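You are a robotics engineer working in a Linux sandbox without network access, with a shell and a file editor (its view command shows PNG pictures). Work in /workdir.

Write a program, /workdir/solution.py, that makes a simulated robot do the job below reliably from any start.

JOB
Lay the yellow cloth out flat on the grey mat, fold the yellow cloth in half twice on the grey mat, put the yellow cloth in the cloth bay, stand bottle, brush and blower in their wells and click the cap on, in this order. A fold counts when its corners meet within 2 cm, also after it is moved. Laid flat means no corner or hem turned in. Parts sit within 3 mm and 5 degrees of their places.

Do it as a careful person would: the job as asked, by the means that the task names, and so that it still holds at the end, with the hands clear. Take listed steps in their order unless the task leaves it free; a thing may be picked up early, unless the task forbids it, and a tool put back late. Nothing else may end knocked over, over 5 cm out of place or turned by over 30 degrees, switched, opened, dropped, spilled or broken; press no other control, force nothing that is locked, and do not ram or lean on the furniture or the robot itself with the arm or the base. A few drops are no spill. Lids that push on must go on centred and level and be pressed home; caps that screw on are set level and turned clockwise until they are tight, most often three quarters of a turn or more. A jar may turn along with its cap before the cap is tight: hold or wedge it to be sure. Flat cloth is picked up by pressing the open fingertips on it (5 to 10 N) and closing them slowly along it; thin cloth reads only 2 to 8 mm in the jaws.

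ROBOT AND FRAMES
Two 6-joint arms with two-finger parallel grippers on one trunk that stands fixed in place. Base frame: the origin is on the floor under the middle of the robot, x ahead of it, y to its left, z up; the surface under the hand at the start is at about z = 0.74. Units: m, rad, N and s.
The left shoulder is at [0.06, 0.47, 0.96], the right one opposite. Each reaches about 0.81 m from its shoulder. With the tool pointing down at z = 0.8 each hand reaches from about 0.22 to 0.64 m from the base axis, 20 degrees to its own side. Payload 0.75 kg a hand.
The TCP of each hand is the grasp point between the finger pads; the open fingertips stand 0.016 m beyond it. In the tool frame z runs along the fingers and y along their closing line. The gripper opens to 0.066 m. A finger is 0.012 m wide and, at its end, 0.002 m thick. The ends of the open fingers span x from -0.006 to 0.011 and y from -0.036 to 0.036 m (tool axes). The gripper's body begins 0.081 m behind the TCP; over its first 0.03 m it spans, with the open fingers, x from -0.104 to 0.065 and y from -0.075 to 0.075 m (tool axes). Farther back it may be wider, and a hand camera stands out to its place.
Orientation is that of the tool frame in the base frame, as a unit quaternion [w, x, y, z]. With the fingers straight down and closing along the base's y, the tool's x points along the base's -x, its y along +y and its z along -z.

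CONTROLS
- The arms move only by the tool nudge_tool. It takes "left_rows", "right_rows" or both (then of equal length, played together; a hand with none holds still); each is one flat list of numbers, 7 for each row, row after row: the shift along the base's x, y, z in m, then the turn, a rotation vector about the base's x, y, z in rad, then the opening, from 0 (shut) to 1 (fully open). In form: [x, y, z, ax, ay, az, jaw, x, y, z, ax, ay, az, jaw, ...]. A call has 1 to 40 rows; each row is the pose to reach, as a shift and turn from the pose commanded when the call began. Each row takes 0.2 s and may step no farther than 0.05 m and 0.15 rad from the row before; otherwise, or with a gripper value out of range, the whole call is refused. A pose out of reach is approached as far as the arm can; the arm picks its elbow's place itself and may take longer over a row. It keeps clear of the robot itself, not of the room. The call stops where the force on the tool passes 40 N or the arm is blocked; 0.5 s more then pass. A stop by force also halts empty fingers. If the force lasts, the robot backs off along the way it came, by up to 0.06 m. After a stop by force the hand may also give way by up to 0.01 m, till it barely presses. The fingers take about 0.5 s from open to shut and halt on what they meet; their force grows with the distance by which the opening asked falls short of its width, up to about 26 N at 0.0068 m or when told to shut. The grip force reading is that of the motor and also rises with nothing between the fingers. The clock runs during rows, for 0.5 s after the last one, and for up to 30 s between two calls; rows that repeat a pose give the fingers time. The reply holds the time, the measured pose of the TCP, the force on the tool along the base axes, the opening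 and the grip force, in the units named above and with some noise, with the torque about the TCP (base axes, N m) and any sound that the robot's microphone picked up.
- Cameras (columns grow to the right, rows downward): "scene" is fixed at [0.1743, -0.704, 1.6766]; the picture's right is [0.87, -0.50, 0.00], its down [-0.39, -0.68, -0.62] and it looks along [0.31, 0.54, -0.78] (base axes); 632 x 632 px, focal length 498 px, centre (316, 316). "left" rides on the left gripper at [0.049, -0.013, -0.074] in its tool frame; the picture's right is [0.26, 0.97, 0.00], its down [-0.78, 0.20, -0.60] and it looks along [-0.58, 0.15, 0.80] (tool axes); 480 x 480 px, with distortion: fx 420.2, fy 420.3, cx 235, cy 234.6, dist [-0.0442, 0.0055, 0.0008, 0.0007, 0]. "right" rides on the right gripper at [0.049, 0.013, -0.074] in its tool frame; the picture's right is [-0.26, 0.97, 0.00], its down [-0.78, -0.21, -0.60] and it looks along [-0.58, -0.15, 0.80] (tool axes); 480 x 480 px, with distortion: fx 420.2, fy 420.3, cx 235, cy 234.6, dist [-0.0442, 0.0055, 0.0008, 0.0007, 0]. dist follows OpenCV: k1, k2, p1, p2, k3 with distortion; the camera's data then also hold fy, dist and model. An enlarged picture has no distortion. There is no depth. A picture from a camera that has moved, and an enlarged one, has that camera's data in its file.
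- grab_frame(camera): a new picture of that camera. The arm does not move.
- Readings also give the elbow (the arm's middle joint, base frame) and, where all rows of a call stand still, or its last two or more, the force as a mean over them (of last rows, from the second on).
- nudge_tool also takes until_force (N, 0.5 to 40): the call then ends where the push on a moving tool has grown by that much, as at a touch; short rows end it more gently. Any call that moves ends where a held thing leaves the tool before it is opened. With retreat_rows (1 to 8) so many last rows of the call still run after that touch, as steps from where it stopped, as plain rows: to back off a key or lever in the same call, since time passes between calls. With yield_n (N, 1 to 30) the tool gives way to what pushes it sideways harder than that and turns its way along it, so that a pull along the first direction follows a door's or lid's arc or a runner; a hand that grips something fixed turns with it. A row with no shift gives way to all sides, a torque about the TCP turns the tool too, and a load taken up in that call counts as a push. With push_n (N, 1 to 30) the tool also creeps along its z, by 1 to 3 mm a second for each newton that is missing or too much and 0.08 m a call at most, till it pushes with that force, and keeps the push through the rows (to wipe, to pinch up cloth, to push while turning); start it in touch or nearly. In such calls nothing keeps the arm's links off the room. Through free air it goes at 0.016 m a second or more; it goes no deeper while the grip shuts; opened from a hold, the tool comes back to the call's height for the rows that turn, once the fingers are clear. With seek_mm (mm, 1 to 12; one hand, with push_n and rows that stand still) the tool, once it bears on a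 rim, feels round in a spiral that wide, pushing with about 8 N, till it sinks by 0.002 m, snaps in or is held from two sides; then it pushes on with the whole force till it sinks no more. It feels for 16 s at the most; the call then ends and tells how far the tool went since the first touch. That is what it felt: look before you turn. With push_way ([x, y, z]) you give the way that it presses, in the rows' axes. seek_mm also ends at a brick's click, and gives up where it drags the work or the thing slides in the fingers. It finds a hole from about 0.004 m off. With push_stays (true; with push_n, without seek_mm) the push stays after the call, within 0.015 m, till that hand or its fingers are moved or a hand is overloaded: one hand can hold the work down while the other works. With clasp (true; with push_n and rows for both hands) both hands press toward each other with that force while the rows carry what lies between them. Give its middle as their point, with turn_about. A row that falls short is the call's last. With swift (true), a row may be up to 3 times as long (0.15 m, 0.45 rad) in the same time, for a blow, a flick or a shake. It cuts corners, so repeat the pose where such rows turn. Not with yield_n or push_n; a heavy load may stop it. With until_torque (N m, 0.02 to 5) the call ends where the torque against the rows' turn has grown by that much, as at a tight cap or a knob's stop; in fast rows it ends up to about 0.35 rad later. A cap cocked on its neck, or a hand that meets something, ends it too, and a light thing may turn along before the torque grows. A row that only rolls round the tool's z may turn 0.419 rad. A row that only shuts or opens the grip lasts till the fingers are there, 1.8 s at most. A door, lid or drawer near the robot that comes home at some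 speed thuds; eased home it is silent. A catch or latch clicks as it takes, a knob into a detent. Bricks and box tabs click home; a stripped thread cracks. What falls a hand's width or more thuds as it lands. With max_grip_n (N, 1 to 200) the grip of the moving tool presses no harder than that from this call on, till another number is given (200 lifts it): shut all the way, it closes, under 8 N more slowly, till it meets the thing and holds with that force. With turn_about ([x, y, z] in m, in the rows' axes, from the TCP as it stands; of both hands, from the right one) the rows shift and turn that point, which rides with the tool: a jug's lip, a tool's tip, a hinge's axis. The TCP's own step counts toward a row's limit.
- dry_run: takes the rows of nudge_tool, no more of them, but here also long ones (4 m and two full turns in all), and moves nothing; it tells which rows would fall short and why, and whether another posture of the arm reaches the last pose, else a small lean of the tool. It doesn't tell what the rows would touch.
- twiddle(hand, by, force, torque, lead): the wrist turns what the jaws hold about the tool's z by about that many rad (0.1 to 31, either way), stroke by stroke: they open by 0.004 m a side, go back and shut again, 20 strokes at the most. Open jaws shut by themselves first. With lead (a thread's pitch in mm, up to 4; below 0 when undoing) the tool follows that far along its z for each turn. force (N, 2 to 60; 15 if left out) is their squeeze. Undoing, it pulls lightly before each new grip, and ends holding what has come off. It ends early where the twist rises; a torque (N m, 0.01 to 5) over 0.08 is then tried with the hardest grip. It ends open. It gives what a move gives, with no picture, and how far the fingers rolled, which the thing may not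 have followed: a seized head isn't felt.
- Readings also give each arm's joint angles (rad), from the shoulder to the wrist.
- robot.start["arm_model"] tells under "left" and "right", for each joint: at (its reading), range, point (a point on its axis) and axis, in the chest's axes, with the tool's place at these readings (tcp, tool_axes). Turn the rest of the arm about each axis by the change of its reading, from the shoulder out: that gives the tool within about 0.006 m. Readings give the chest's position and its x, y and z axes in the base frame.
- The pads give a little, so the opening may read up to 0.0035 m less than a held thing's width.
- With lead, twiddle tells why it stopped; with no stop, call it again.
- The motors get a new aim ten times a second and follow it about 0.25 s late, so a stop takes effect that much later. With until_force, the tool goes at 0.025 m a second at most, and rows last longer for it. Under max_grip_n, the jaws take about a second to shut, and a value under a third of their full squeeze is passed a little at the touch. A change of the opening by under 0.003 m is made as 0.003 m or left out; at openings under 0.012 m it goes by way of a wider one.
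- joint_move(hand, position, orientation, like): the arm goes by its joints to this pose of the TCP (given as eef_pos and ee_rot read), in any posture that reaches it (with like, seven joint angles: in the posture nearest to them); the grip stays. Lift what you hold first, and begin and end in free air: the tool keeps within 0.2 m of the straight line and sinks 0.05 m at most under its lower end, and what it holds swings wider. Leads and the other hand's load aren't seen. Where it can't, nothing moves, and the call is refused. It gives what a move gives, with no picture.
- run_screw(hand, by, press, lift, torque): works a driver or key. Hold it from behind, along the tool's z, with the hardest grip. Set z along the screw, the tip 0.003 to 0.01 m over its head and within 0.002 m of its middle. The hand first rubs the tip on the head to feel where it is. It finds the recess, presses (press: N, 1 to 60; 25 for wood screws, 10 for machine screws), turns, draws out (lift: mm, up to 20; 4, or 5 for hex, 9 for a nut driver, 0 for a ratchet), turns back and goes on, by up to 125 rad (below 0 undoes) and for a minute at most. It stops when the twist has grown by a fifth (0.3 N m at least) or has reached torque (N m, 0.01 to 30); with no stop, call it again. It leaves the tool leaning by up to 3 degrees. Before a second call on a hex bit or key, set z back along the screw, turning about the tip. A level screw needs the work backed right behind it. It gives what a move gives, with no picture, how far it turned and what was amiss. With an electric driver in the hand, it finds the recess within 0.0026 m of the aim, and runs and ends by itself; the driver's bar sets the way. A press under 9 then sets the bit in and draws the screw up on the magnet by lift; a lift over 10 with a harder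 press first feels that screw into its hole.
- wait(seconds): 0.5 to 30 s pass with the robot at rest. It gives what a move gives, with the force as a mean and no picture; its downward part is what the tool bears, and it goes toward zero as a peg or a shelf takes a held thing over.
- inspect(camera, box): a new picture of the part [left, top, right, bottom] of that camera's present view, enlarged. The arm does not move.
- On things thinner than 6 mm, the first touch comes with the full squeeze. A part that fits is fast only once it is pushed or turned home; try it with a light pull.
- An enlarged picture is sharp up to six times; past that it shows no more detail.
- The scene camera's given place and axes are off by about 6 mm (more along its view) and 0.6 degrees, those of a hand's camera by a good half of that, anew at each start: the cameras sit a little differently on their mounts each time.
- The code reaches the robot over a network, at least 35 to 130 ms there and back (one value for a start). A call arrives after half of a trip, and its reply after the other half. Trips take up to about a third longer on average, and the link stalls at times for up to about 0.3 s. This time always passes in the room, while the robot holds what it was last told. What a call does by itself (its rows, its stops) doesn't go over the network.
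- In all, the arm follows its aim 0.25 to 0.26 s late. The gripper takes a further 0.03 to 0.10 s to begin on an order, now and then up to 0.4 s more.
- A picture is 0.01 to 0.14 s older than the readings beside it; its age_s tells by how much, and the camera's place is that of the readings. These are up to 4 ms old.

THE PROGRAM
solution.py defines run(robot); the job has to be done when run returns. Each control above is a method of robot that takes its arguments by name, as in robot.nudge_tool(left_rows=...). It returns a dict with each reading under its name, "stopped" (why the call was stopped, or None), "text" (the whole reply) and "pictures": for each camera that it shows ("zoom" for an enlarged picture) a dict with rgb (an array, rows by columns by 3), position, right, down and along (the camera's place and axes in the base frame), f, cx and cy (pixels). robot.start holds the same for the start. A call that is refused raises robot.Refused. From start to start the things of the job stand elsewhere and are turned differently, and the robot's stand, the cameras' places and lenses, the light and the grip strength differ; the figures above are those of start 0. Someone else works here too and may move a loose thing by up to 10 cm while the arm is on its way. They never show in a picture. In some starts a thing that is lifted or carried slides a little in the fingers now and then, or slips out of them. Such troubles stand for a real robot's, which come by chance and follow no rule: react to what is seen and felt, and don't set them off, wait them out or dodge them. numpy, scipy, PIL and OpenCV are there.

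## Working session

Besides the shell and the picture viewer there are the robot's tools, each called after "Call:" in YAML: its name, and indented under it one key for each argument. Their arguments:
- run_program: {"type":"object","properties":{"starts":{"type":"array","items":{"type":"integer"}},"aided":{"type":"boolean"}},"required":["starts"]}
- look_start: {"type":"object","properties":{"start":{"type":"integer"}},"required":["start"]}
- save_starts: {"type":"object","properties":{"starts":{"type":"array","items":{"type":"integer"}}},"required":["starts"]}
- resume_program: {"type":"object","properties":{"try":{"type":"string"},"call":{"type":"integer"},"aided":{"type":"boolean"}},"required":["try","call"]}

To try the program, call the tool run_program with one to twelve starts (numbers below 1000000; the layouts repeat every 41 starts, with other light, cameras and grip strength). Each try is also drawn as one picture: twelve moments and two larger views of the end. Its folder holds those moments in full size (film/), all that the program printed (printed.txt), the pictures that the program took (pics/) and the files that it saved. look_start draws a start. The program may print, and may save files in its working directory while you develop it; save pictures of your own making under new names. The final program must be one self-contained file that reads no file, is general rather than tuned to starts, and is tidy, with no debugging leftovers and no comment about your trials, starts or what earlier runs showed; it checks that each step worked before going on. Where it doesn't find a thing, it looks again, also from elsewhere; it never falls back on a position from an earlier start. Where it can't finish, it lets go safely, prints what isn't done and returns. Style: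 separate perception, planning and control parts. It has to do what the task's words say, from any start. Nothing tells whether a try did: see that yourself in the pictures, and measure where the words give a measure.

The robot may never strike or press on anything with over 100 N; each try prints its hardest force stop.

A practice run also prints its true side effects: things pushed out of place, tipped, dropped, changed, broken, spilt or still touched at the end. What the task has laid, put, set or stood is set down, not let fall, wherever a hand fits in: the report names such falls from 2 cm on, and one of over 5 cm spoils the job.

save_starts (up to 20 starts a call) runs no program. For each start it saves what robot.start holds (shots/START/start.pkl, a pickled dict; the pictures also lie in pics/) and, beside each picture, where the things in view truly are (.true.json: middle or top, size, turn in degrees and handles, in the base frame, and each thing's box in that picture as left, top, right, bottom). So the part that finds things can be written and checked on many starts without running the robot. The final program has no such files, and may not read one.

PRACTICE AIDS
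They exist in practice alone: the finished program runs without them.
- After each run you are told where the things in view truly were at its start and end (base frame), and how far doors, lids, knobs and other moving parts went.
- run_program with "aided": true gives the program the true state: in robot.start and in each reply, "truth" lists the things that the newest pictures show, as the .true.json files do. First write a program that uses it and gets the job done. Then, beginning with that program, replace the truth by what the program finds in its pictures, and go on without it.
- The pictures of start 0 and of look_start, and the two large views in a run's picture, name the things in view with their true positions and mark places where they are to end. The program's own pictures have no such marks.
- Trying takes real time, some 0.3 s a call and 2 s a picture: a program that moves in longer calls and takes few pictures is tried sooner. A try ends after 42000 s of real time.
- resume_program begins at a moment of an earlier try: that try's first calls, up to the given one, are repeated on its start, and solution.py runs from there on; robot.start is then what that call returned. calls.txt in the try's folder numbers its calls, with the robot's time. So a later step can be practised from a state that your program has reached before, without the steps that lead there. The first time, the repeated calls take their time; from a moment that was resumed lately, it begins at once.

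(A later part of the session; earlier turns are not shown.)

```bash
cd /workdir; cat src/l_plan_cloth.py src/m_control.py
```

```text
# ======================================================================================================
# Planning: holding and laying the cloth
# ======================================================================================================
LEANS = np.array([LEVEL] + [size * heading(k * np.pi / 6) for size in np.arange(0.08, 1.15, 0.08) for k in range(12)])


class Hold:
    """Where the fingertips are, the bearing that the hand faces, and the level vector that its fingers lean to."""

    def __init__(self, tip, facing, lean=LEVEL):
        self.tip, self.facing, self.lean = np.asarray(tip, float), facing, lean
        turn = rot_exp(np.cross(lean, UP)) @ tool_turn(facing)
        self.pose = Pose(self.tip - turn @ TIP, turn)

    @staticmethod
    def of(hand, pose):
        level = at_height(pose.r[:, 2], 0)
        lean = unit(level) * np.arctan2(norm(level), -pose.r[2, 2])
        home = bearing(pose.p - SHOULDER[hand])
        facing = bearing(-rot_exp(np.cross(UP, lean)) @ pose.r[:, 0])
        return Hold(pose(TIP), home + wrap(facing - home), lean)

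    def at(self, tip, lean=None):
        return Hold(tip, self.facing, self.lean if lean is None else lean)

    def towards(self, other, t):
        return Hold(*(a + t * (b - a) for a, b in zip((self.tip, self.facing, self.lean), (other.tip, other.facing, other.lean))))


def plan_pinch(room, hand, point, facing, slop=0.0, turn=0.0, joints=None, both_ways=True):
    """A hold with both fingertips level at the point, and its cost; None if there is none.

    The hand faces `facing` or its opposite within `slop`, and must be able to turn by `turn` afterwards."""
    home, options = bearing(point - SHOULDER[hand]), []
    for flip in (0, np.pi) if both_ways else (0,):
        for off in 0.15 * np.arange(-int(slop / 0.15), int(slop / 0.15) + 1):
            roll = wrap(facing + flip + off - home)
            twist = 0.12 * (abs(roll) + abs(roll + turn)) + 2 * max(0, abs(roll) - 2.2, abs(roll + turn) - 2.2)
            options += [(2 * abs(off) + abs(tilt) + twist, home + roll, tilt) for tilt in np.arange(-0.6, 0.85, 0.1)]
    for cost, facing, tilt in sorted(options):
        hold = Hold(point, facing, tilt * heading(facing))
        if all(room.admits(hand, pose, 0.045, 0.008, joints) is not None for pose in (hold.pose, hover_over(hold))):
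            return hold, cost
    return None


def hover_over(hold):
    return hold.pose.shifted(-0.05 * hold.pose.r[:, 2])


def plan_tip_pinch(room, hand, tip, across, turn=0.0, joints=None):
    """Pinch a tip from its two sides, or else along it with the outer finger just beyond it."""
    if across:
        return plan_pinch(room, hand, tip.point - 0.018 * tip.out, bearing(tip.out), 0.95, turn, joints)
    return plan_pinch(room, hand, tip.point - 0.013 * tip.out, bearing(tip.out) + np.pi / 2, 0.5, turn, joints)


def plan_fold_pinches(room, points, turn, flips=(0, np.pi)):
    """Holds at two points that close across the line between them, leaned apart as far as the arms need."""
    inward = {hand: SIDE[hand] * unit(points["left"] - points["right"]) for hand in HANDS}
    options = {hand: [] for hand in HANDS}
    for hand, point in points.items():
        home = bearing(point - SHOULDER[hand])
        for roll in (wrap(bearing(inward[hand]) + flip - home) for flip in flips):
            twist = 0.12 * (abs(roll) + abs(roll + turn)) + 2 * max(0, abs(roll) - 2.4, abs(roll + turn) - 2.2)
            for lean in np.arange(-0.2, 0.95, 0.1):
                hold = Hold(point, home + roll, lean * inward[hand])
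                ends = [room.admits(hand, pose, 0.04, 0.008) for pose in (hold.pose, hover_over(hold))]
                if all(q is not None for q in ends):
                    options[hand].append((twist + (2 if hand == "left" else 1) * (abs(lean) + lean ** 2), hold, ends[0]))
    for left, right in sorted(product(*options.values()), key=lambda pair: pair[0][0] + pair[1][0]):
        if room.arms_apart({"left": left[2], "right": right[2]}) >= ARM_GAP + 0.015:
            return {"left": left[1], "right": right[1]}
    raise Failed("the cloth is out of reach")


def clear_hold(room, hand, hold, last=LEVEL, joints=None):
    """The hold, leaned no more than reach and clearance need; with the added lean and the joint readings."""
    for extra in LEANS[np.argsort(norm(LEANS) + 0.5 * norm(LEANS - last))]:
        leaned = hold.at(hold.tip, hold.lean + extra)
        q = room.admits(hand, leaned.pose, 0.022, 0.008, joints)
        if q is not None:
            return leaned, extra, q
    raise Failed(f"the {hand} hand cannot hold the cloth there")


def blend(first, last, t):
    """Holds on the way between two stages; two hands swing round their middle."""
    holds = {hand: first[hand].towards(hold, t) for hand, hold in last.items()}
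    if len(holds) == 1:
        return holds
    a, b, now = (at_height(stage["left"].tip - stage["right"].tip, 0) for stage in (first, last, holds))
    line = heading(bearing(a) + t * wrap(bearing(b) - bearing(a))) * ((1 - t) * norm(a) + t * norm(b))
    return {hand: hold.at(hold.tip - SIDE[hand] * (line - now) / 2) for hand, hold in holds.items()}


def plan_carry(room, joints, stages):
    """Poses that take the hands from their joint readings through stages of holds."""
    last = {hand: Hold.of(hand, room.calibration.arm[hand].tool(joints[hand])) for hand in stages[0]}
    poses, extras = {hand: [] for hand in last}, {hand: LEVEL for hand in last}
    for stage in stages:
        steps = 1 + int(max(max(norm(hold.tip - last[hand].tip) / 0.04, abs(hold.facing - last[hand].facing) / 0.25)
                            for hand, hold in stage.items()))
        for t in np.arange(1, steps + 1) / steps:
            holds = blend(last, stage, t)
            middle = np.mean([hold.tip for hold in holds.values()], 0)
            for apart in np.arange(0, 0.9, 0.12):
                found = {hand: clear_hold(room, hand, hold.at(hold.tip, hold.lean + apart * unit(at_height(middle - hold.tip, 0))),
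                                          extras[hand], joints if len(holds) == 1 else None) for hand, hold in holds.items()}
                if len(holds) == 1 or room.arms_apart({hand: found[hand][2] for hand in HANDS}) >= ARM_GAP:
                    break
            for hand, (hold, extras[hand], _) in found.items():
                poses[hand].append(hold.pose)
        last = stage
    return poses


def lay_stages(ends, way, length, travel, trail, fullness=1.6):
    """Stages that lay cloth, hanging `length` below the fingertips, along `way` and keep it taut meanwhile.

    Towards the end the fingers lean back at the cloth by `trail`."""
    angles = np.linspace(0, np.pi / 2, 9)
    curve = [(0.0, 1 + 0.03 / length)] + [(0.06 + 0.94 * np.sin(a) ** (2 / fullness), abs(np.cos(a)) ** (2 / fullness)) for a in angles]
    return [{hand: end.at(end.tip - travel * (1 - along) * way + high * length * UP, end.lean - trail * max(0, 1 - high) * way)
             for hand, end in ends.items()} for along, high in curve]


def edge_turn(tips):
    """The turn that brings the edge between the hands' tips across the robot."""
    return wrap(np.pi / 2 - bearing(tips["left"].point - tips["right"].point))


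def freshness(tip, worn):
    """Corners that were just held are pleated, and better left to hang."""
    return 1.0 if all(norm(tip.point - point) > 0.05 for point in worn) else 0.55 if tip.square else 0.35


def edge_candidates(outline, worn):
    """Pairs of tips, each with how likely they end one edge of the cloth and are good to hold."""
    pairs = []
    for a, b in permutations(outline.tips, 2):
        edge, span = outline.between(a, b), norm(b.point - a.point)
        if (0.23 if outline.area < 0.45 * CLOTH_SIDE ** 2 else 0.17) < span < 0.345 and len(edge) * outline.CELL < 1.5 * span:
            bulge = np.abs((edge - a.point) @ np.cross(unit(b.point - a.point), UP)).max()
            ends = np.prod([tip.score * (1 + 0.3 * tip.square) * freshness(tip, worn) for tip in (a, b)])
            pairs.append((ends * np.clip((span - 0.05) / 0.24, 0, 1) * np.exp(-(bulge / 0.055) ** 2), a, b))
    return [pair for pair in pairs if pair[0] > 0.07]


def apex_candidates(outline, ends):
    """With two opposite corners lying at `ends`: each of them with the point that lies farthest off their line."""
    offsets = (outline.points - ends[0]) @ np.cross(unit(ends[1] - ends[0]), UP)
    ends = [outline.tip_near(end) for end in ends]
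    apexes = [outline.tip_near(outline.points[k]) for k in (offsets.argmin(), offsets.argmax())]
    return [(abs(offsets[apex.index]) * (0.5 + apex.score), apex, end) for apex in apexes for end in ends]


def choose_pair(room, candidates):
    """The best of the pairs of tips that the hands can take, by hand; or None."""
    best = (0.0, None)
    for quality, a, b in sorted(candidates, key=lambda pair: -pair[0]):
        for tips in ({"left": a, "right": b}, {"left": b, "right": a}):
            turn = edge_turn(tips)
            if abs(turn) < 2.0 and quality > best[0]:
                plans = [plan_tip_pinch(room, hand, tip, not tip.square, turn) for hand, tip in tips.items()]
                if None not in plans and room.arms_apart({hand: room.calibration.arm[hand].joints(plan[0].pose)
                                                          for hand, plan in zip(tips, plans)}) > ARM_GAP:
                    value = quality * np.exp(-0.12 * (abs(turn) + plans[0][1] + plans[1][1]))
                    best = max(best, (value, tips), key=lambda option: option[0])
    return best[1]


def side_candidates(outline, square, worn):
    """The ends of each side of a cloth that lies about square, with how good they are to hold."""
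    tips = [outline.tip_near(outline.points[norm(outline.points - corner).argmin()]) for corner in square.corners]
    worth = [np.exp(-norm(tip.point - corner) / 0.05) * freshness(tip, worn) for tip, corner in zip(tips, square.corners)]
    return [(worth[k - 1] * worth[k], tips[k - 1], tips[k]) for k in range(4)]


def plan_stroke(room, hand, start, end, joints=None):
    """Holds for the shut fingertips at both ends of a stroke, which is shortened if it must be; or None."""
    way, home = unit(end - start), bearing(start - SHOULDER[hand])
    facing = home + wrap(bearing(way) + np.pi / 2 - home, np.pi)
    for late, early in sorted(product((0, 0.02, 0.05), (0, 0.008, 0.016, 0.03)), key=lambda cuts: cuts[0] + 4 * cuts[1]):
        if late + early < norm(end - start) - 0.01:
            for lean in LEANS[norm(LEANS) < 1.0]:
                first, last = Hold(start + late * way, facing, lean), Hold(end - early * way, facing, lean)
                if all(room.admits(hand, pose, 0.0, 0.005, joints) is not None
                       for hold in (last, first) for pose in (hold.pose, hover_over(hold))):
                    return first, last
    return None


def plan_pin(room, hand, middle):
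    """A hold that presses both open fingertips on the cloth near its middle, with the wrist drawn back."""
    for back, tilt in product((0.04, 0.07, 0.1, 0.13), np.arange(0.7, 0.05, -0.05)):
        point = middle - back * SIDE[hand] * LEFTWARD
        facing = bearing(point - SHOULDER[hand])
        hold = Hold(point, facing, tilt * heading(facing))
        if all(room.admits(hand, pose, JAW_SPAN, 0.008) is not None for pose in (hold.pose, hover_over(hold))):
            return hold
    raise Failed("the cloth's middle is out of reach")


def smoothing_strokes(outline, square, place, draw):
    """Strokes that end just beyond a place on the square's rim.

    The first begins on the hem and draws a pleat out; the second begins farther in and turns a flap or a curl out."""
    goal, lack = square.rim[place], square.lack[place]
    out = unit(goal - square.pose.p)
    hem = outline.points[norm(outline.points - goal).argmin()]
    strokes = [(hem - 0.014 * out, goal + 0.012 * out)] if draw else []
    return strokes + [(goal - np.clip(0.025 + (0 if draw else 2 * lack), 0.06, norm(goal - square.pose.p) - 0.07) * out, goal + 0.012 * out)]


def plan_edge_pinch(room, hand, edge, inward, opening):
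    """A hold with one fingertip on the table before a thick edge, and the other on top of the cloth."""
    home = bearing(edge - SHOULDER[hand])
    facing = home + wrap(bearing(inward) + np.pi / 2 - home, np.pi)
    for tilt in np.arange(0, 0.7, 0.1):
        hold = Hold(edge + (opening / 2 - 0.008) * inward + 0.003 * UP, facing, (0.02 + 0.006 / opening) * inward + tilt * heading(facing))
        if all(room.admits(hand, pose, opening, 0.005) is not None for pose in (hold.pose.shifted(0.03 * inward), hover_over(hold), hold.pose)):
            return hold
    raise Failed("the cloth's edge is out of reach")


def cloth_place(room):
    """Where the flat cloth's middle is to lie: on the mat, short of the leaflet, and where both hands reach."""
    mat = room.calibration.mat
    place = np.array([-0.01, np.clip(mat.inv()(np.array([mat.p[0], -0.08, 0]))[1], -0.024, 0.024), TABLE])
    far_corners = mat(place + [[CLOTH_SIDE / 2, side * CLOTH_SIDE / 2, 0] for side in (1, -1)])
    place[0] -= np.clip(room.leaflet.inv()(far_corners)[:, 0].max() + 0.035, 0, 0.022)
    return mat(place)
# ======================================================================================================
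# Control: moving the arms and taking pictures
# ======================================================================================================
class Rig:
    """The robot. It follows paths of joint readings, with each joint's aim led by its sag and friction."""
    ROW_TIME, ROW_SHIFT, ROW_TURN, CALL_ROWS = 0.2, 0.048, 0.145, 40

    def __init__(self, robot):
        self.robot = robot
        self.calibration = self.room = None
        self.slack = {hand: np.zeros(6) for hand in HANDS}  # where each aim lies within its joint's friction, -1 to 1
        self.press = {hand: np.zeros(6) for hand in HANDS}  # how far each aim lies beyond that, against a touch
        self.load = {hand: None for hand in HANDS}
        self.read(robot.start)
        self.jaw = {hand: float(np.clip(self.opening[hand] / JAW_SPAN, 0, 1)) for hand in HANDS}

    def read(self, reply):
        self.reply = reply
        self.joints = {hand: np.array(reply[hand + "_joint angles"])[[0, 1, 3, 4, 5, 6]]
                       * [SIDE[hand], 1, 1, SIDE[hand], 1, SIDE[hand]] for hand in HANDS}
        self.opening = {hand: reply[hand + "_opening"] for hand in HANDS}
        self.force = {hand: np.array(reply.get(hand + "_mean force", reply[hand + "_wrist_force"])) for hand in HANDS}

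    def arm(self, hand):
        return self.calibration.arm[hand] if self.calibration else ArmModel(hand, np.zeros(18))

    def tool(self, hand):
        return self.arm(hand).tool(self.joints[hand])

    def tip(self, hand):
        return self.tool(hand)(TIP)

    def view(self, camera, picture):
        view = View(camera, picture, self.joints, self.opening)
        if self.calibration:
            view.pose = self.calibration.camera_pose(view)
        return view

    def look(self, camera, box=None):
        if box is None:
            reply = self.robot.grab_frame(camera=camera)
        else:
            reply = self.robot.inspect(camera=camera, box=[int(round(edge)) for edge in box])
        return self.view(camera, next(iter(reply["pictures"].values())))

    def wait(self, seconds):
        self.read(self.robot.wait(seconds=seconds))

    def aim(self, hand, q):
        sag, friction = servo_lead(hand, q)
        return q + sag + 0.9 * friction * self.slack[hand]

    def timed(self, paths, speed):
        """The paths at one point a row, eased in and out."""
        costs = []
        for hand, path in paths.items():
            poses = [forward(hand, q) for q in path]
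            gaps = np.array([a.gap(b) for a, b in zip(poses, poses[1:])])
            costs += [gaps[:, 0] / speed, gaps[:, 1] / min(0.65, 8 * speed), np.abs(np.diff(path, axis=0)).max(1) / 0.9]
        clock = np.r_[0, np.cumsum(np.max(costs, 0) / self.ROW_TIME + 1e-6)]
        ramp = 2.5 if speed > 0.06 else 1.0
        for count in range(1, 2000):
            pace = np.minimum(1, np.minimum(np.arange(count) + 1, count - np.arange(count)) / ramp)
            if pace.sum() >= clock[-1]:
                break
        places = np.interp(np.cumsum(pace) / pace.sum() * clock[-1], clock, np.arange(len(clock)))
        return {hand: resample(path, places) for hand, path in paths.items()}

    def play(self, tracks, jaws=None, **options):
        """Send the hands through joint readings, one a row. `jaws`: an opening for each row, by hand."""
        count = len(next(iter(tracks.values())))
        aims = {}
        for hand, track in tracks.items():
            last = self.joints[hand]
            aims[hand] = [np.r_[self.aim(hand, last) + self.press[hand], self.jaw[hand]]]
            for q, jaw in zip(track, (jaws or {}).get(hand, [self.jaw[hand]] * count)):
                self.slack[hand] = np.clip(self.slack[hand] + (q - last) / 0.0012, -1, 1)
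                aims[hand].append(np.r_[self.aim(hand, q), jaw])
                last = q
            self.press[hand] = np.zeros(6)
        places = [0.0]
        for k in range(count):
            gaps = np.array([forward(hand, rows[k]).gap(forward(hand, rows[k + 1])) for hand, rows in aims.items()])
            pieces = int((gaps / [self.ROW_SHIFT, self.ROW_TURN]).max()) + 1
            places += list(k + np.arange(1, pieces + 1) / pieces)
        aims = {hand: resample(rows, places) for hand, rows in aims.items()}
        for first in range(0, len(places) - 1, self.CALL_ROWS):
            rows = {}
            for hand, part in aims.items():
                origin = forward(hand, part[first])
                rows[hand] = [(pose.p - origin.p, rot_log(pose.r @ origin.r.T), row[6])
                              for row in part[first + 1:first + 1 + self.CALL_ROWS] for pose in [forward(hand, row)]]
            if self.send(rows, **options):
                break
        return self.reply["stopped"]

    def send(self, rows, **options):
        """One call with rows of (shift, turn, opening) by hand. Gives why it was stopped, or None."""
        flat = {hand + "_rows": [float(v) for shift, turn, jaw in part for v in (*shift, *turn, np.clip(jaw, 0, 1))]
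                for hand, part in rows.items()}
        self.read(self.robot.nudge_tool(**flat, **options))
        for hand, part in rows.items():
            self.jaw[hand] = float(part[-1][2])
        return self.reply["stopped"]

    def follow(self, paths, speed=0.2, hold=0, jaws=None, **options):
        """Follow paths together; `jaws` are openings taken up on the way."""
        tracks = {hand: np.vstack([track] + [track[-1]] * hold) for hand, track in self.timed(stretch_paths(paths), speed).items()}
        rows = {hand: [jaw] * len(tracks[hand]) for hand, jaw in (jaws or {}).items()}
        return self.play(tracks, rows, **options)

    def glide(self, poses, speed=0.15, **options):
        """Move along straight lines. `poses`: for each hand a list of the same length."""
        last, counts = {hand: self.tool(hand) for hand in poses}, []
        for stage in zip(*poses.values()):
            counts.append(max(steps_between(last[hand], pose) for hand, pose in zip(poses, stage)))
            last = dict(zip(poses, stage))
        paths = {hand: straight_path(self.arm(hand), self.joints[hand], way, counts) for hand, way in poses.items()}
        if any(path is None for path in paths.values()):
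            raise Failed("a pose is out of reach")
        return self.follow(paths, speed, **options)

    def shift(self, shifts, speed, jaws=None):
        """Shift each hand by the first of its shifts that it can reach; failing that, as far as the arm gets."""
        poses = {hand: next(([pose] for by in options for pose in [self.tool(hand).shifted(by)]
                             if straight_path(self.arm(hand), self.joints[hand], [pose]) is not None), None)
                 for hand, options in shifts.items()}
        try:
            if None not in poses.values():
                return self.glide(poses, speed, jaws=jaws)
        except Failed:
            pass
        return self.send({hand: [(t * options[0], LEVEL, (jaws or self.jaw)[hand]) for t in np.linspace(0.2, 1, 5)]
                          for hand, options in shifts.items()})

    def withdraw(self, hands, by=0.055):
        """Draw the hands back along their fingers, and towards their shoulders if reach demands it."""
        self.shift({hand: [by * (share * unit(at_height(SHOULDER[hand] - tool.p, 0)) - tool.r[:, 2]) for share in np.arange(0, 1.6, 0.2)]
                    for hand in hands for tool in [self.tool(hand)]}, 0.08)

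    def route(self, goals):
        """Stages of paths to the goals: both hands at once if they pass each other, else one after the other."""
        choices = [tee(free_paths(self.room, hand, self.joints[hand], goal, self.opening[hand], self.load[hand]), 1)[0]
                   for hand, goal in goals.items()]
        least = min(0.02, self.room.arms_apart(self.joints) - 0.003, self.room.arms_apart({**self.joints, **goals}) - 0.003)
        for count in (1, None):
            for paths in product(*(islice(copy(choice), count) for choice in choices)):
                paths = dict(zip(goals, paths))
                for groups in ([list(goals)], [[hand] for hand in goals], [[hand] for hand in reversed(goals)]):
                    joints, stages, gap = dict(self.joints), [], np.inf
                    for group in groups:
                        stages.append(stretch_paths({hand: paths[hand] for hand in group}))
                        for step in zip(*stages[-1].values()):
                            joints.update(zip(group, step))
                            gap = min(gap, self.room.arms_apart(joints))
                    if gap >= least:
                        return stages
        return None

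    def travel(self, goals, speed=0.22, jaws=None, **options):
        """Go to joint readings by a free way, if need be by way of the resting poses."""
        if not goals:
            return
        stages = self.route(goals)
        for hand in goals:
            detour = None if stages else self.route({hand: resting_joints(self.room, hand)})
            if detour:
                self.follow(detour[0], speed)
                stages = self.route(goals)
        if not stages:
            raise Failed("the arms have no free way")
        for stage in stages:
            if self.follow(stage, speed, jaws={hand: jaw for hand, jaw in (jaws or {}).items() if hand in stage}, **options):
                raise Failed("an arm was stopped on its way: " + self.reply["stopped"])

    def settle(self, poses, within=0.001, tries=4):
        """Correct the hands' poses in free air until they are there."""
        for _ in range(tries):
            goals = {hand: self.arm(hand).joints(pose, self.joints[hand]) for hand, pose in poses.items()
                     if np.dot(self.tool(hand).gap(pose), [1, 0.06]) > within}
            goals = {hand: np.array([q, q]) for hand, q in goals.items() if q is not None}
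            if not goals:
                break
            self.play(goals)

    def grip(self, jaws, rows=1, **options):
        """Bring the jaws to these openings, evenly over so many rows, with the arms still."""
        return self.send({hand: [(np.zeros(3), np.zeros(3), value) for value in np.linspace(self.jaw[hand], jaw, rows + 1)[1:]]
                          for hand, jaw in jaws.items()}, **options)

    def sight(self, targets, distance, **how):
        """Pictures of a target from each named hand. They also improve the calibration."""
        goals = {}
        for hand, target in targets.items():
            others = {**self.joints, **goals} if goals or len(targets) == 1 else None
            goal = plan_view(self.room, hand, target, distance, others, load=self.load[hand], **how)
            if goal is not None:
                goals[hand] = goal
        self.travel(goals, hold=1, jaws={hand: 1.0 for hand in goals if self.load[hand] is None})
        views = [self.look(hand) for hand in goals]
        for view in views:
            self.calibration.add(view)
        return views

    def rest(self, *hands):
        self.travel({hand: resting_joints(self.room, hand) for hand in hands})
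```

```bash
cd /workdir; cat src/n_cloth.py; cat dev/jobs.py dev/runner.py dev/lib.py
```

```text
# ======================================================================================================
# Control: the cloth
# ======================================================================================================
class ClothWork:
    """Spreads, folds and stows the cloth. Each fold is made by lifting the cloth along its middle."""

    def __init__(self, rig):
        self.rig, self.room, self.calibration = rig, rig.room, rig.calibration
        self.middle = self.calibration.mat([0.0, 0.3, TABLE])  # where the cloth is looked for first
        self.worn, self.opposite = [], False  # where corners were last let go, and whether they were opposite ones
        self.held = {}  # by hand: the bearing that the held tip points to, from the bearing that the hand faces

    # ------------------------------------------------------------------------------------------ looking
    def outline(self, hands=HANDS, distance=0.46, z=TABLE + 0.002):
        """The cloth's outline, from as many pictures as it takes to see all round it."""
        rig, views = self.rig, []
        elsewhere = [self.calibration.mat([x, y, TABLE]) for x, y in ((0, 0), (0, 0.35), (0, -0.3), (0, 0.6), (0.25, 0.35))]
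        targets = {hand: self.middle - 0.03 * unit(at_height(self.middle - SHOULDER[hand], 0)) for hand in hands}
        for tries in range(8):
            views += rig.sight(targets, distance, swing=0.4 * (tries % 3 - 1) * (tries > 1))
            outline = Outline(views, self.calibration, z)
            if not outline.found and not elsewhere:
                break
            wanted = [elsewhere.pop(0)] if not outline.found else [
                gap for gap in outline.gaps() if all(norm(gap - rig.tip(hand)) > 0.12 for hand in self.held)]
            if outline.found:
                self.middle = outline.centre
                if not wanted or tries >= 3:
                    return outline
            targets = {min(hands, key=lambda hand: norm(point - SHOULDER[hand])): point for point in wanted[::-1]}
        raise Failed("the cloth is not to be seen")

    # ------------------------------------------------------------------------------------------ holding
    def holds(self):
        return {hand: Hold.of(hand, self.rig.tool(hand)) for hand in self.held}

    def grips(self, hand):
        return self.rig.opening[hand] > 0.0006

    def approach(self, holds, jaws=None):
        """Bring the hands over their holds, open unless `jaws` says otherwise; an idle hand gets out of the way."""
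        goals = {hand: self.rig.arm(hand).joints(hover_over(hold)) for hand, hold in holds.items()}
        goals.update({hand: resting_joints(self.room, hand) for hand in HANDS if hand not in holds and hand not in self.held})
        self.rig.travel(goals, hold=1, jaws=jaws or {hand: 1.0 for hand in holds})

    def touch(self, holds, jaws, push):
        """From the hover, set the fingertips down and press."""
        rig = self.rig
        rig.glide({hand: [hold.pose.shifted(0.016 * UP)] for hand, hold in holds.items()}, 0.08, jaws=jaws)
        rig.settle({hand: hold.pose.shifted(0.013 * UP) for hand, hold in holds.items()}, 0.002, 2)
        rig.glide({hand: [hold.pose.shifted(0.002 * UP)] for hand, hold in holds.items()}, 0.05)
        rig.grip(jaws, 3, push_n=push, push_way=[0, 0, -1])

    def pinch(self, holds, jaws, push=6.0, rows=4):
        """Press the fingertips down and close them over so many rows."""
        rig = self.rig
        self.touch(holds, jaws, push)
        for _ in range(2):
            closing = {hand: [(1e-4 * (k % 2) * UP, LEVEL, max(0, rig.jaw[hand] * (1 - (k + 1) / rows))) for k in range(rows + 2)]
                       for hand in holds}
            if not rig.send(closing):
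                break
        self.held.update({hand: 0.0 for hand in holds})

    def pinch_tips(self, tips, across, turn=0.0):
        """Pinch tips of the cloth, after a close look at each; a pinch that comes up empty is tried wider."""
        rig = self.rig
        joints = rig.joints if self.held else None
        plans = {hand: plan_tip_pinch(self.room, hand, tip, across[hand], turn, joints) for hand, tip in tips.items()}
        if None in plans.values():
            raise Failed("a corner is out of reach")
        holds = {hand: plan[0] for hand, plan in plans.items()}
        self.approach(holds)
        for hand, tip in tips.items():
            close = Outline([rig.look(hand)], self.calibration)
            near = [other for other in (close.tips if close.found else []) if norm(other.point - tip.point) < 0.025]
            if near:
                shift = min(near, key=lambda other: norm(other.point - tip.point) - 0.01 * other.score).point - tip.point
                moved = holds[hand].at(holds[hand].tip + shift)
                holds[hand] = moved if rig.arm(hand).joints(moved.pose) is not None else holds[hand]
            elif not close.found or norm(close.points - tip.point).min() > 0.035:
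                raise Failed("the corner is no longer there")
        self.pinch(holds, {hand: 0.7 if across[hand] else 0.55 for hand in holds})
        again = {hand: hold.at(hold.tip - 0.011 * tips[hand].out) for hand, hold in holds.items() if not self.grips(hand)}
        if again:
            rig.withdraw(again, 0.02)
            self.pinch(again, {hand: 0.8 for hand in again}, 8.0)
        if not all(self.grips(hand) for hand in holds):
            raise Failed("a pinch came up empty")
        self.held.update({hand: bearing(tip.out) - holds[hand].facing for hand, tip in tips.items()})

    def carry(self, stages, speed=0.14):
        """Move the holding hands through stages; fails if the cloth leaves one of them."""
        rig = self.rig
        poses = plan_carry(self.room, rig.joints, stages)
        for _ in range(3):
            stopped = rig.glide(poses, speed)
            if not all(self.grips(hand) for hand in poses):
                raise Failed("the cloth slipped out")
            if not stopped:
                return
            reached = np.sum([[rig.tool(hand).gap(pose)[0] for pose in way] for hand, way in poses.items()], 0).argmin()
            poses = {hand: way[min(reached + 1, len(way) - 1):] for hand, way in poses.items()}
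        raise Failed("the hands were stopped: " + stopped)

    def lay(self, ends, way, length, travel, trail, fullness=1.6, speed=0.11):
        """Lift the cloth clear, and lay it along `way` until the hands are at `ends`."""
        stages = lay_stages(ends, way, length, travel, trail, fullness)
        rising = blend(self.holds(), stages[0], 0.15)
        self.carry([{hand: hold.at(at_height(hold.tip, stages[0][hand].tip[2])) for hand, hold in rising.items()}, stages[0]])
        self.rig.wait(0.8)
        self.carry(stages[1:], speed)

    def release(self, jaw, away=None):
        """Open the holding hands, each moving `away` meanwhile, and draw them back along their fingers."""
        rig, hands = self.rig, list(self.held)
        self.held = {}
        if away:
            rig.shift({hand: [away[hand]] for hand in hands}, 0.03, {hand: jaw for hand in hands})
        else:
            rig.grip({hand: jaw for hand in hands}, 2)
        rig.withdraw(hands)

    def put_down(self):
        """After a failure: lower what is still held to the table, and let go."""
        empty = {hand: self.held.pop(hand) for hand in list(self.held) if not self.grips(hand)}
        if empty:
            self.rig.grip({hand: 0.5 for hand in empty})
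            self.rig.withdraw(empty)
        if len(self.held) == 1:
            self.rig.rest(*(hand for hand in HANDS if hand not in self.held))
        holds = self.holds()
        if holds:
            middle = np.mean([hold.tip for hold in holds.values()], 0)
            height = middle[2] - TABLE
            goal = np.array([self.calibration.mat.p[0] - 0.08, 0.0 if len(holds) == 2 else -0.1 * SIDE[next(iter(holds))], 0.0])
            shift = at_height(goal - middle, 0) * min(1.0, height / 0.1) if height > 0.03 else LEVEL
            self.carry([{hand: hold.at(at_height(hold.tip + shift, TABLE + 0.012)) for hand, hold in holds.items()}])
            self.worn = [self.rig.tip(hand) for hand in holds]
            self.release(0.6)

    # ---------------------------------------------------------------------------------------- spreading
    def span(self):
        return norm(self.rig.tip("left") - self.rig.tip("right"))

    def corner_holds(self, middle, way, span, height):
        """Holds for two corners that lead the cloth along `way`, each hand turned as its corner would have it."""
        holds = {}
        for hand, hold in self.holds().items():
            tip = at_height(middle - SIDE[hand] * span / 2 * LEFTWARD, TABLE + height)
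            facing = hold.facing + wrap(bearing(way - SIDE[hand] * LEFTWARD) - hold.facing - self.held[hand])
            home = bearing(tip - SHOULDER[hand])
            holds[hand] = Hold(tip, np.clip(facing, home - 2.2, home + 2.2))
        return holds

    def take_from_heap(self, outline):
        """Take the likeliest corner with the right hand, draw it out, and take a second one with the left."""
        rig, mat = self.rig, self.calibration.mat
        options = [(tip.score * freshness(tip, self.worn) * np.exp(-0.3 * plan[1]) * (1.3 if hand == "right" else 1), hand, tip)
                   for tip in outline.tips for hand in HANDS for plan in [plan_tip_pinch(self.room, hand, tip, True)] if plan]
        if not options:
            raise Failed("no corner of the cloth is in reach")
        _, hand, tip = max(options, key=lambda option: option[0])
        self.pinch_tips({hand: tip}, {hand: True})
        place = np.array([mat.p[0] - 0.08, -0.03, TABLE])
        if hand == "left":
            self.drag("left", place + 0.012 * UP, 0.1)
            self.release(0.6)
            self.middle = place + 0.12 * LEFTWARD
            outline = self.outline(["left"], 0.4)
            self.worn = [place - 0.02 * LEFTWARD]
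            if choose_pair(self.room, edge_candidates(outline, self.worn)):
                return None
            self.pinch_tips({"right": outline.tip_near(self.worn[0])}, {"right": True})
        self.drag("right", place - 0.07 * LEFTWARD + 0.07 * UP, 0.07, 0.5 * LEFTWARD)
        self.middle = place + 0.08 * LEFTWARD
        outline, held = self.outline(["left"], 0.42), at_height(rig.tip("right"), TABLE)
        options = [(tip.score * np.exp(-0.3 * plan[1] - (max(0, apart - 0.2) / 0.12) ** 2), tip) for tip in outline.tips
                   for apart in [norm(tip.point - held)] if apart > 0.09
                   for plan in [plan_tip_pinch(self.room, "left", tip, True, 0.0, rig.joints)] if plan]
        if not options:
            raise Failed("no second corner is in reach")
        tip = max(options, key=lambda option: option[0])[1]
        self.pinch_tips({"left": tip}, {"left": True})
        return outline

    def drag(self, hand, goal, lift, lean=LEVEL):
        """Lift a held tip and draw it to the goal, where it points to the right."""
        hold = self.holds()[hand]
        home = bearing(goal - SHOULDER[hand])
        end = Hold(goal, np.clip(hold.facing + wrap(-np.pi / 2 - hold.facing - self.held[hand]), home - 1.9, home + 1.9), lean)
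        ways = [hold.towards(end, t) for t in (0.25, 0.7)]
        self.carry([{hand: way.at(at_height(way.tip, TABLE + lift))} for way in ways] + [{hand: end}])

    def stretch(self, middle, way):
        """Draw the two held corners apart until the cloth between them is taut. Gives their distance."""
        self.carry([self.corner_holds(middle, way, max(0.2, min(self.span(), 0.27)), 0.1)])
        for _ in range(10):
            before = self.span()
            self.rig.grip({"left": 0.0}, 10, push_n=3, push_way=[0, 1, 0])
            if not all(self.grips(hand) for hand in HANDS):
                raise Failed("the cloth slipped out")
            if self.span() < before + 0.006 or self.span() > 0.35:
                break
        return self.span()

    def spread_once(self, outline, square):
        """Take two corners, let the cloth hang from them, and lay it towards the robot."""
        if square is not None:
            candidates = side_candidates(outline, square, self.worn)
        else:
            candidates = apex_candidates(outline, self.worn) if self.opposite else edge_candidates(outline, self.worn)
        tips, self.opposite = choose_pair(self.room, candidates), False
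        if tips is None:
            outline = self.take_from_heap(outline)
            if outline is None:
                return
        else:
            self.pinch_tips(tips, {hand: not tip.square for hand, tip in tips.items()}, edge_turn(tips))
        left, right = (self.rig.tip(hand) for hand in HANDS)
        way = AHEAD * (1 if np.cross(left - right, outline.centre - right)[2] > 0 else -1)
        middle = cloth_place(self.room)
        if square is not None and tips is not None:
            span = 0.305 - sum(0.009 if tip.square else 0.022 for tip in tips.values())
        else:
            span = self.stretch(np.array([middle[0], -0.02, 0]), way) - 0.008
            if span > 0.33:
                self.carry([self.corner_holds(np.array([middle[0], -0.02, 0]) + 0.04 * way, way, span, 0.012)])
                self.worn, self.opposite = [self.rig.tip(hand) - 0.015 * SIDE[hand] * LEFTWARD for hand in HANDS], True
                self.release(0.6)
                return
        if way[0] > 0:
            self.held = {hand: out + np.pi for hand, out in self.held.items()}
        self.v = dict(flip=way[0] > 0, span=span, **{hand[0]: tips is not None and tips[hand].square for hand in HANDS})
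        ends = self.corner_holds(middle - (CLOTH_SIDE / 2 - 0.035) * AHEAD, -AHEAD, span - 0.006, 0.006)
        self.lay(ends, -AHEAD, 0.285, 0.315, 0.3, speed=0.17)
        self.worn = [end.tip + 0.01 * unit(-AHEAD - SIDE[hand] * LEFTWARD) for hand, end in ends.items()]
        self.release(0.5)
        self.middle = middle

    def shift(self, square, outline):
        """Press the fingertips beside the two leading corners, and draw the cloth to its place."""
        rig = self.rig
        goal = Pose(cloth_place(self.room), self.calibration.mat.r) @ square.pose.inv()
        leading = (2, 1) if goal(square.pose.p)[0] > square.pose.p[0] - 0.01 else (3, 0)
        strokes = {}
        for hand, corner in zip(HANDS, square.corners[list(leading)]):
            start = outline.points[norm(outline.points - corner).argmin()] + 0.035 * unit(square.pose.p - corner)
            strokes[hand] = plan_stroke(self.room, hand, start, goal(start) + 0.012 * unit(goal(start) - start) * (norm(goal(start) - start) < 0.012))
        if None in strokes.values():
            raise Failed("the cloth's corners are out of reach")
        self.approach({hand: stroke[0] for hand, stroke in strokes.items()}, {hand: 0.0 for hand in HANDS})
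        self.stroke(strokes, 5.0)
        self.worn = [goal(point) for point in self.worn]

    def stroke(self, strokes, push):
        """From the hover, press the shut fingertips down and slide them along."""
        rig = self.rig
        self.touch({hand: first for hand, (first, _) in strokes.items()}, {hand: 0.0 for hand in strokes}, push)
        rig.glide({hand: [last.at(at_height(last.tip, rig.tip(hand)[2])).pose] for hand, (_, last) in strokes.items()},
                  0.05, push_n=push, push_way=[0, 0, -1])
        rig.glide({hand: [hover_over(last)] for hand, (_, last) in strokes.items()}, 0.1)

    def smooth(self, outline, square, places):
        """Hold the cloth's middle down with one hand while the other strokes outwards.

        `places`: by place on the square's rim, whether to draw a pleat out there first."""
        rig = self.rig
        for hand, other in permutations(HANDS):
            lines = [line for place, draw in places.items() if (square.rim[place][1] > square.pose.p[1]) == (hand == "left")
                     for line in smoothing_strokes(outline, square, place, draw)]
            if not lines:
                continue
            pin = plan_pin(self.room, other, square.pose.p)
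            joints = {**rig.joints, other: rig.arm(other).joints(pin.pose)}
            strokes = [stroke for stroke in (plan_stroke(self.room, hand, *line, joints) for line in lines) if stroke]
            if not strokes:
                continue
            self.approach({other: pin, hand: strokes[0][0]}, {other: 1.0, hand: 0.0})
            self.touch({other: pin}, {other: 1.0}, 14.0)
            for stroke in strokes:
                if stroke is not strokes[0]:
                    rig.glide({hand: [hover_over(stroke[0])]}, 0.2) if rig.tool(hand).gap(stroke[0].pose)[0] < 0.13 else \
                        rig.travel({hand: rig.arm(hand).joints(hover_over(stroke[0]))})
                self.stroke({hand: stroke}, self.wipe_push)
            rig.withdraw([other])

    def on_mat(self, points, margin=0.0):
        return np.abs(self.calibration.mat.inv()(points)[:, :2]).max() < MAT_HALF - margin

    def lies_flat(self, outline):
        if outline.area < 0.96 * CLOTH_SIDE ** 2:
            return False
        sheet = Sheet(outline)
        return sheet.size_error(CLOTH_SIDE, CLOTH_SIDE) < 0.014 and sheet.ragged < 0.012 and sheet.blunt.max() < 0.011

    def spread(self):
        """Lay the cloth and smooth it, again and again, until it is flat on the mat. Gives its outline."""
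        passes, shifts, lacked = 0, 0, np.inf
        for _ in range(self.rounds):
            outline = self.outline()
            square = Square(outline, AHEAD) if outline.area > 0.62 * CLOTH_SIDE ** 2 else None
            square = square if square is not None and square.support > 0.3 else None
            if passes and self.lies_flat(outline) and self.on_mat(outline.points):
                return outline
            try:
                worth = square is not None and square.support > 0.42 and outline.area > 0.7 * CLOTH_SIDE ** 2
                if worth and not self.on_mat(square.corners, -0.008 if not passes else 0.0) and shifts < 2:
                    shifts += 1
                    self.shift(square, outline)
                elif worth and passes < 3 and (passes < 2 or square.lack.mean() < 0.75 * lacked):
                    places = {place: square.lack[place] > 0.018 and passes != 1 for place in (48, 32, 0, 16) if not passes or square.lack[place] > 0.009}
                    worst = square.lack.argmax()
                    if passes and square.lack[worst] > 0.01 and 1 < worst % 16 < 15:
                        places[worst] = True
                    passes, lacked = passes + 1, square.lack.mean()
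                    self.smooth(outline, square, places)
                else:
                    passes, shifts = 0, 0
                    self.spread_once(outline, square)
            except Failed as trouble:
                print("spreading:", trouble)
                self.put_down()
        raise Failed("the cloth does not lie flat")

    # ------------------------------------------------------------------------------------------ folding
    def fold(self, sheet, crease, way, turn, v):
        """Pinch the cloth at the middles of its left and right edges, lift it, turn it, and lay both halves along `way`."""
        near_right, far_right, far_left, near_left = sheet.corners
        edges = {"left": (near_left + far_left) / 2, "right": (near_right + far_right) / 2}
        points = {hand: edge + SIDE[hand] * inset * sheet.across + v["lead"] * sheet.ahead for (hand, edge), inset in zip(edges.items(), v["inset"])}
        holds = plan_fold_pinches(self.room, points, turn, v["flips"])
        self.approach(holds)
        self.pinch(holds, dict(zip(HANDS, v["jaw"])), v["push"], v["rows"])
        self.rig.shift({hand: [0.012 * UP] for hand in HANDS}, 0.02)
        if not all(self.grips(hand) for hand in holds):
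            raise Failed("a pinch came up empty")
        line = points["left"] - points["right"]
        turn += wrap(np.pi / 2 - bearing(line))
        half = rot_z(turn) @ unit(line) * (self.span() + v["wider"]) / 2
        ends = {hand: Hold(at_height(crease - SIDE[hand] * half, TABLE + 0.008), hold.facing + turn, v["keep"] * rot_z(turn) @ hold.lean)
                for hand, hold in holds.items()}
        self.lay(ends, way, 0.16 - v["jaw"][0] * JAW_SPAN / 2, v["travel"], v["trail"], 1.8)
        self.release(0.2, {hand: 0.004 * way for hand in HANDS})
        self.middle = at_height(crease - 0.065 * way, TABLE)

    def fold_first(self, sheet):
        """The strip then points at the robot, with its fold on the right."""
        mat = self.calibration.mat
        self.fold(sheet, np.array([mat.p[0] - 0.03, -0.135, 0]), -LEFTWARD, np.pi / 2, self.v1)

    def fold_second(self, strip):
        mat, case = self.calibration.mat, self.calibration.case
        if self.v2["rotate"]:
            self.fold(strip, np.array([case.p[0] - 0.01, min(-0.09, mat.p[1] + 0.045), 0]), -LEFTWARD, np.pi / 2, self.v2)
        else:
            self.fold(strip, np.array([case.p[0] - 0.06, min(-0.08, mat.p[1] + 0.06), 0]), -AHEAD, 0.0, self.v2)

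    def pinch_edge(self, hand, edge, inward, jaw):
        """Press one fingertip on the cloth and keep it there, while the other pushes the edge against it."""
        rig = self.rig
        self.approach({hand: plan_edge_pinch(self.room, hand, edge, inward, jaw * JAW_SPAN)})
        close = Outline([rig.look(hand)], self.calibration, TABLE + 0.004)
        offsets = close.points[close.known] - edge if close.found else np.zeros((0, 3))
        near = offsets[(np.abs(offsets @ np.cross(inward, UP)) < 0.012) & (np.abs(offsets @ inward) < 0.025)]
        if not len(near):
            raise Failed("the cloth is no longer there")
        self.touch({hand: plan_edge_pinch(self.room, hand, edge + (near @ inward).min() * inward, inward, jaw * JAW_SPAN)}, {hand: jaw}, 8.0)
        start = Hold.of(hand, rig.tool(hand))
        side = np.sign(start.pose.r[:, 1] @ inward)
        pivot, track, jaws = start.tip + side * jaw * JAW_SPAN / 2 * start.pose.r[:, 1], [], []
        for t in np.minimum(1, np.arange(1, 13) / 10):
            hold = start.at(start.tip, start.lean + 0.2 * t ** 2 * inward)
            jaws.append(jaw * (1 - t))
            hold = hold.at(pivot - side * max(jaws[-1] * JAW_SPAN, 0.006) / 2 * hold.pose.r[:, 1])
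            track.append(rig.arm(hand).joints(hold.pose, rig.joints[hand]))
        if any(q is None for q in track):
            raise Failed("the cloth's edge is out of reach")
        rig.play({hand: np.array(track)}, {hand: jaws})
        self.held[hand] = 0.0

    def stow(self, square):
        """Take the folded cloth by its right edge, and draw it over the case's wall into the bay."""
        v, case = self.v3, self.calibration.case
        self.pinch_edge("right", (square.corners[0] + square.corners[1]) / 2, square.across, v["jaw"])
        hold = self.holds()["right"]
        end = Hold(case.p, hold.facing + wrap(bearing(case.r[:, 1]) - bearing(square.across)))
        top, last = CASE_TOP + v["low"], v["jaw"] * JAW_SPAN - 0.102
        way = ((0.15, top, 0.4), (0.06, top, 0.4), (0.01, CASE_TOP + 0.035, 0.4), (last + 0.015, CASE_TOP + 0.005, 0.4), (last, BAY_FLOOR + 0.012, 0.3))
        self.carry([{"right": hold.at(hold.tip - 0.02 * square.across + 0.03 * UP)}]
                   + [{"right": end.at(case([0, y, z]), lean * case.r[:, 1])} for y, z, lean in way], 0.08)
        self.release(0.35, {"right": -0.008 * case.r[:, 1] + 0.004 * UP})
        self.middle = case([0, 0, TABLE])
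def begin(src=None):
    global w
    dev_start(d,rig) if src is None else dev_resume(d,rig,src)
    robot.rig=rig; w=d.work=ClothWork(rig); watch_cloth(d)
    if src is not None: w.middle=at_height(d.cloth()[0].mean(0),TABLE)
    w.rounds=20; w.wipe_push=3.
    w.v1=dict(flips=(0,np.pi),jaw=(.55,.55),push=6,rows=4,wider=0,keep=0,travel=.175,trail=.45,inset=(.011,.011),lead=0.008)
    w.v2=dict(rotate=0,flips=(0,np.pi),jaw=(1.,1.),push=8,rows=6,wider=0,keep=1,travel=.16,trail=.45,inset=(.02,.012),lead=0.003); w.v3=dict(jaw=.8,low=.05)
def rel():
    C=d.cloth()[0]; return r3(C-C.mean(0)*[1,1,0]-[0,0,TABLE])
def f1(o=None):
    o=o or w.outline(); d.stage='f1'; w.fold_first(Sheet(o)); o=w.outline(distance=.38); d.P('f1',sorted(misses(d.cloth()[0]))[:2],d.n); return o
def f2(o=None):
    o=o or w.outline(distance=.38); d.stage='f2'; w.fold_second(Sheet(o)); o=w.outline(distance=.3); d.P('f2',max(misses(d.cloth()[0])),rel(),d.n); return o
def st(o=None):
    o=o or w.outline(distance=.3); d.stage='st'; w.stow(Sheet(o)); o=w.outline(['right'],.3,BAY_FLOOR+.004); d.P('st',max(misses(d.cloth()[0])),rel(),r3(rig.calibration.case.inv()(d.cloth()[0]).mean(0))); return o
def stack(u,v):
    C=d.cloth()[0]; C=C[np.argsort(C[:,2])]; m=C.mean(0)
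    return 'max %d'%max(misses(C)),'u',r3((C-m)@u),'v',r3((C-m)@v),'z',r3(C[:,2]-TABLE),'at',r3(m[:2])
def vjog(hand,goal,out,width=.024,push=3.,run=.04,dwell=2,speed=.03):
    """push the corners, pointing along out, back to goal"""
    end=at_height(goal,TABLE)-(width/2-.0055)*out; start=end+run*out
    h,_=plan_pinch(rig.room,hand,start,bearing(out)); jaw=width/JAW_SPAN
    w.approach({hand:h},{hand:jaw}); w.touch({hand:h},{hand:jaw},push)
    rig.glide({hand:[h.at(at_height(end,rig.tip(hand)[2])).pose]},speed,hold=dwell,push_n=push,push_way=[0,0,-1])
    d.P(' pushed',r3((rig.tip(hand)-end)@out),*stack(U,V)); rig.look(hand)
    rig.glide({hand:[h.at(end+.02*out+.004*UP).pose,h.at(end+.02*out+.05*UP).pose]},.06)
    d.P(' left',*stack(U,V)); rig.look(hand)
import sys; sys.path.insert(0,'/workdir/dev')
from devrun import *
def run(robot):
    seed=seed_of(); name=None
    for f in sorted(glob.glob(f'/workdir/queue/{seed}_*.py')):
        try: os.rename(f,f+'.taken'); name=f; break
        except OSError: pass
    code=open(name+'.taken').read() if name else open('/workdir/queue/all.py').read()
    open('job.py','w').write(code); print(name,time.strftime('%X'))
    d=Log(robot); rig=Rig(robot); G=dict(globals(),d=d,rig=rig,robot=robot,seed=seed,rng=np.random.default_rng(seed))
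    try: exec(compile(open('/workdir/dev/jobs.py').read(),'jobs.py','exec'),G); exec(compile(code,'job.py','exec'),G)
    except Exception as e:
        d.P('ERR',[(f.filename.split("/")[-1],f.lineno) for f in traceback.extract_tb(sys.exc_info()[2])[1:] if 'devrun' not in f.filename],repr(e))
    finally: d.save()
import os,glob,pickle,sys,json
os.environ.setdefault('OMP_NUM_THREADS','1'); os.environ.setdefault('OPENBLAS_NUM_THREADS','1')
for _f in sorted(glob.glob('/workdir/src/*.py')): exec(compile(open(_f).read(),_f,'exec'))
np.set_printoptions(precision=4,suppress=True,linewidth=170)
from montage import montage
def rd_joints(r):
    return {h:np.array(r[h+'_joint angles'])[[0,1,3,4,5,6]]*[SIDE[h],1,1,SIDE[h],1,SIDE[h]] for h in HANDS}
def mkview(cam,pic,r): return View(cam,pic,rd_joints(r),{h:r[h+'_opening'] for h in HANDS})
def shot(i):
    s=pickle.load(open(f'/workdir/shots/{i}/start.pkl','rb')); T={}
    for c in ['scene','left','right']:
        for x in json.load(open(f'/workdir/shots/{i}/pics/000_{c}.true.json'))['things']: T[x['name']]=x
    return {c:mkview(c,s['pictures'][c],s) for c in s['pictures']},T
SHOTS=list(range(46))+[82,83,1000,2001]
def load_log(run):
    L=pickle.load(open(f'/workdir/runs/{run}/log.pkl','rb'))
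    for e in L:
        v=View.__new__(View); v.__dict__.update(e['view']); v.pose=Pose(*v.pose); v.read=Pose(*v.read); e['v']=v
    return L
def load_cal(seed):
    rough,err,cov,bay,pic,_=pickle.load(open(f'/workdir/dev/cal_{seed}.pkl','rb')); cal=Calibration(rough[:3],rough[3:]); cal.adopt(err); cal.covariance=cov; cal.bay=bay; return cal
```

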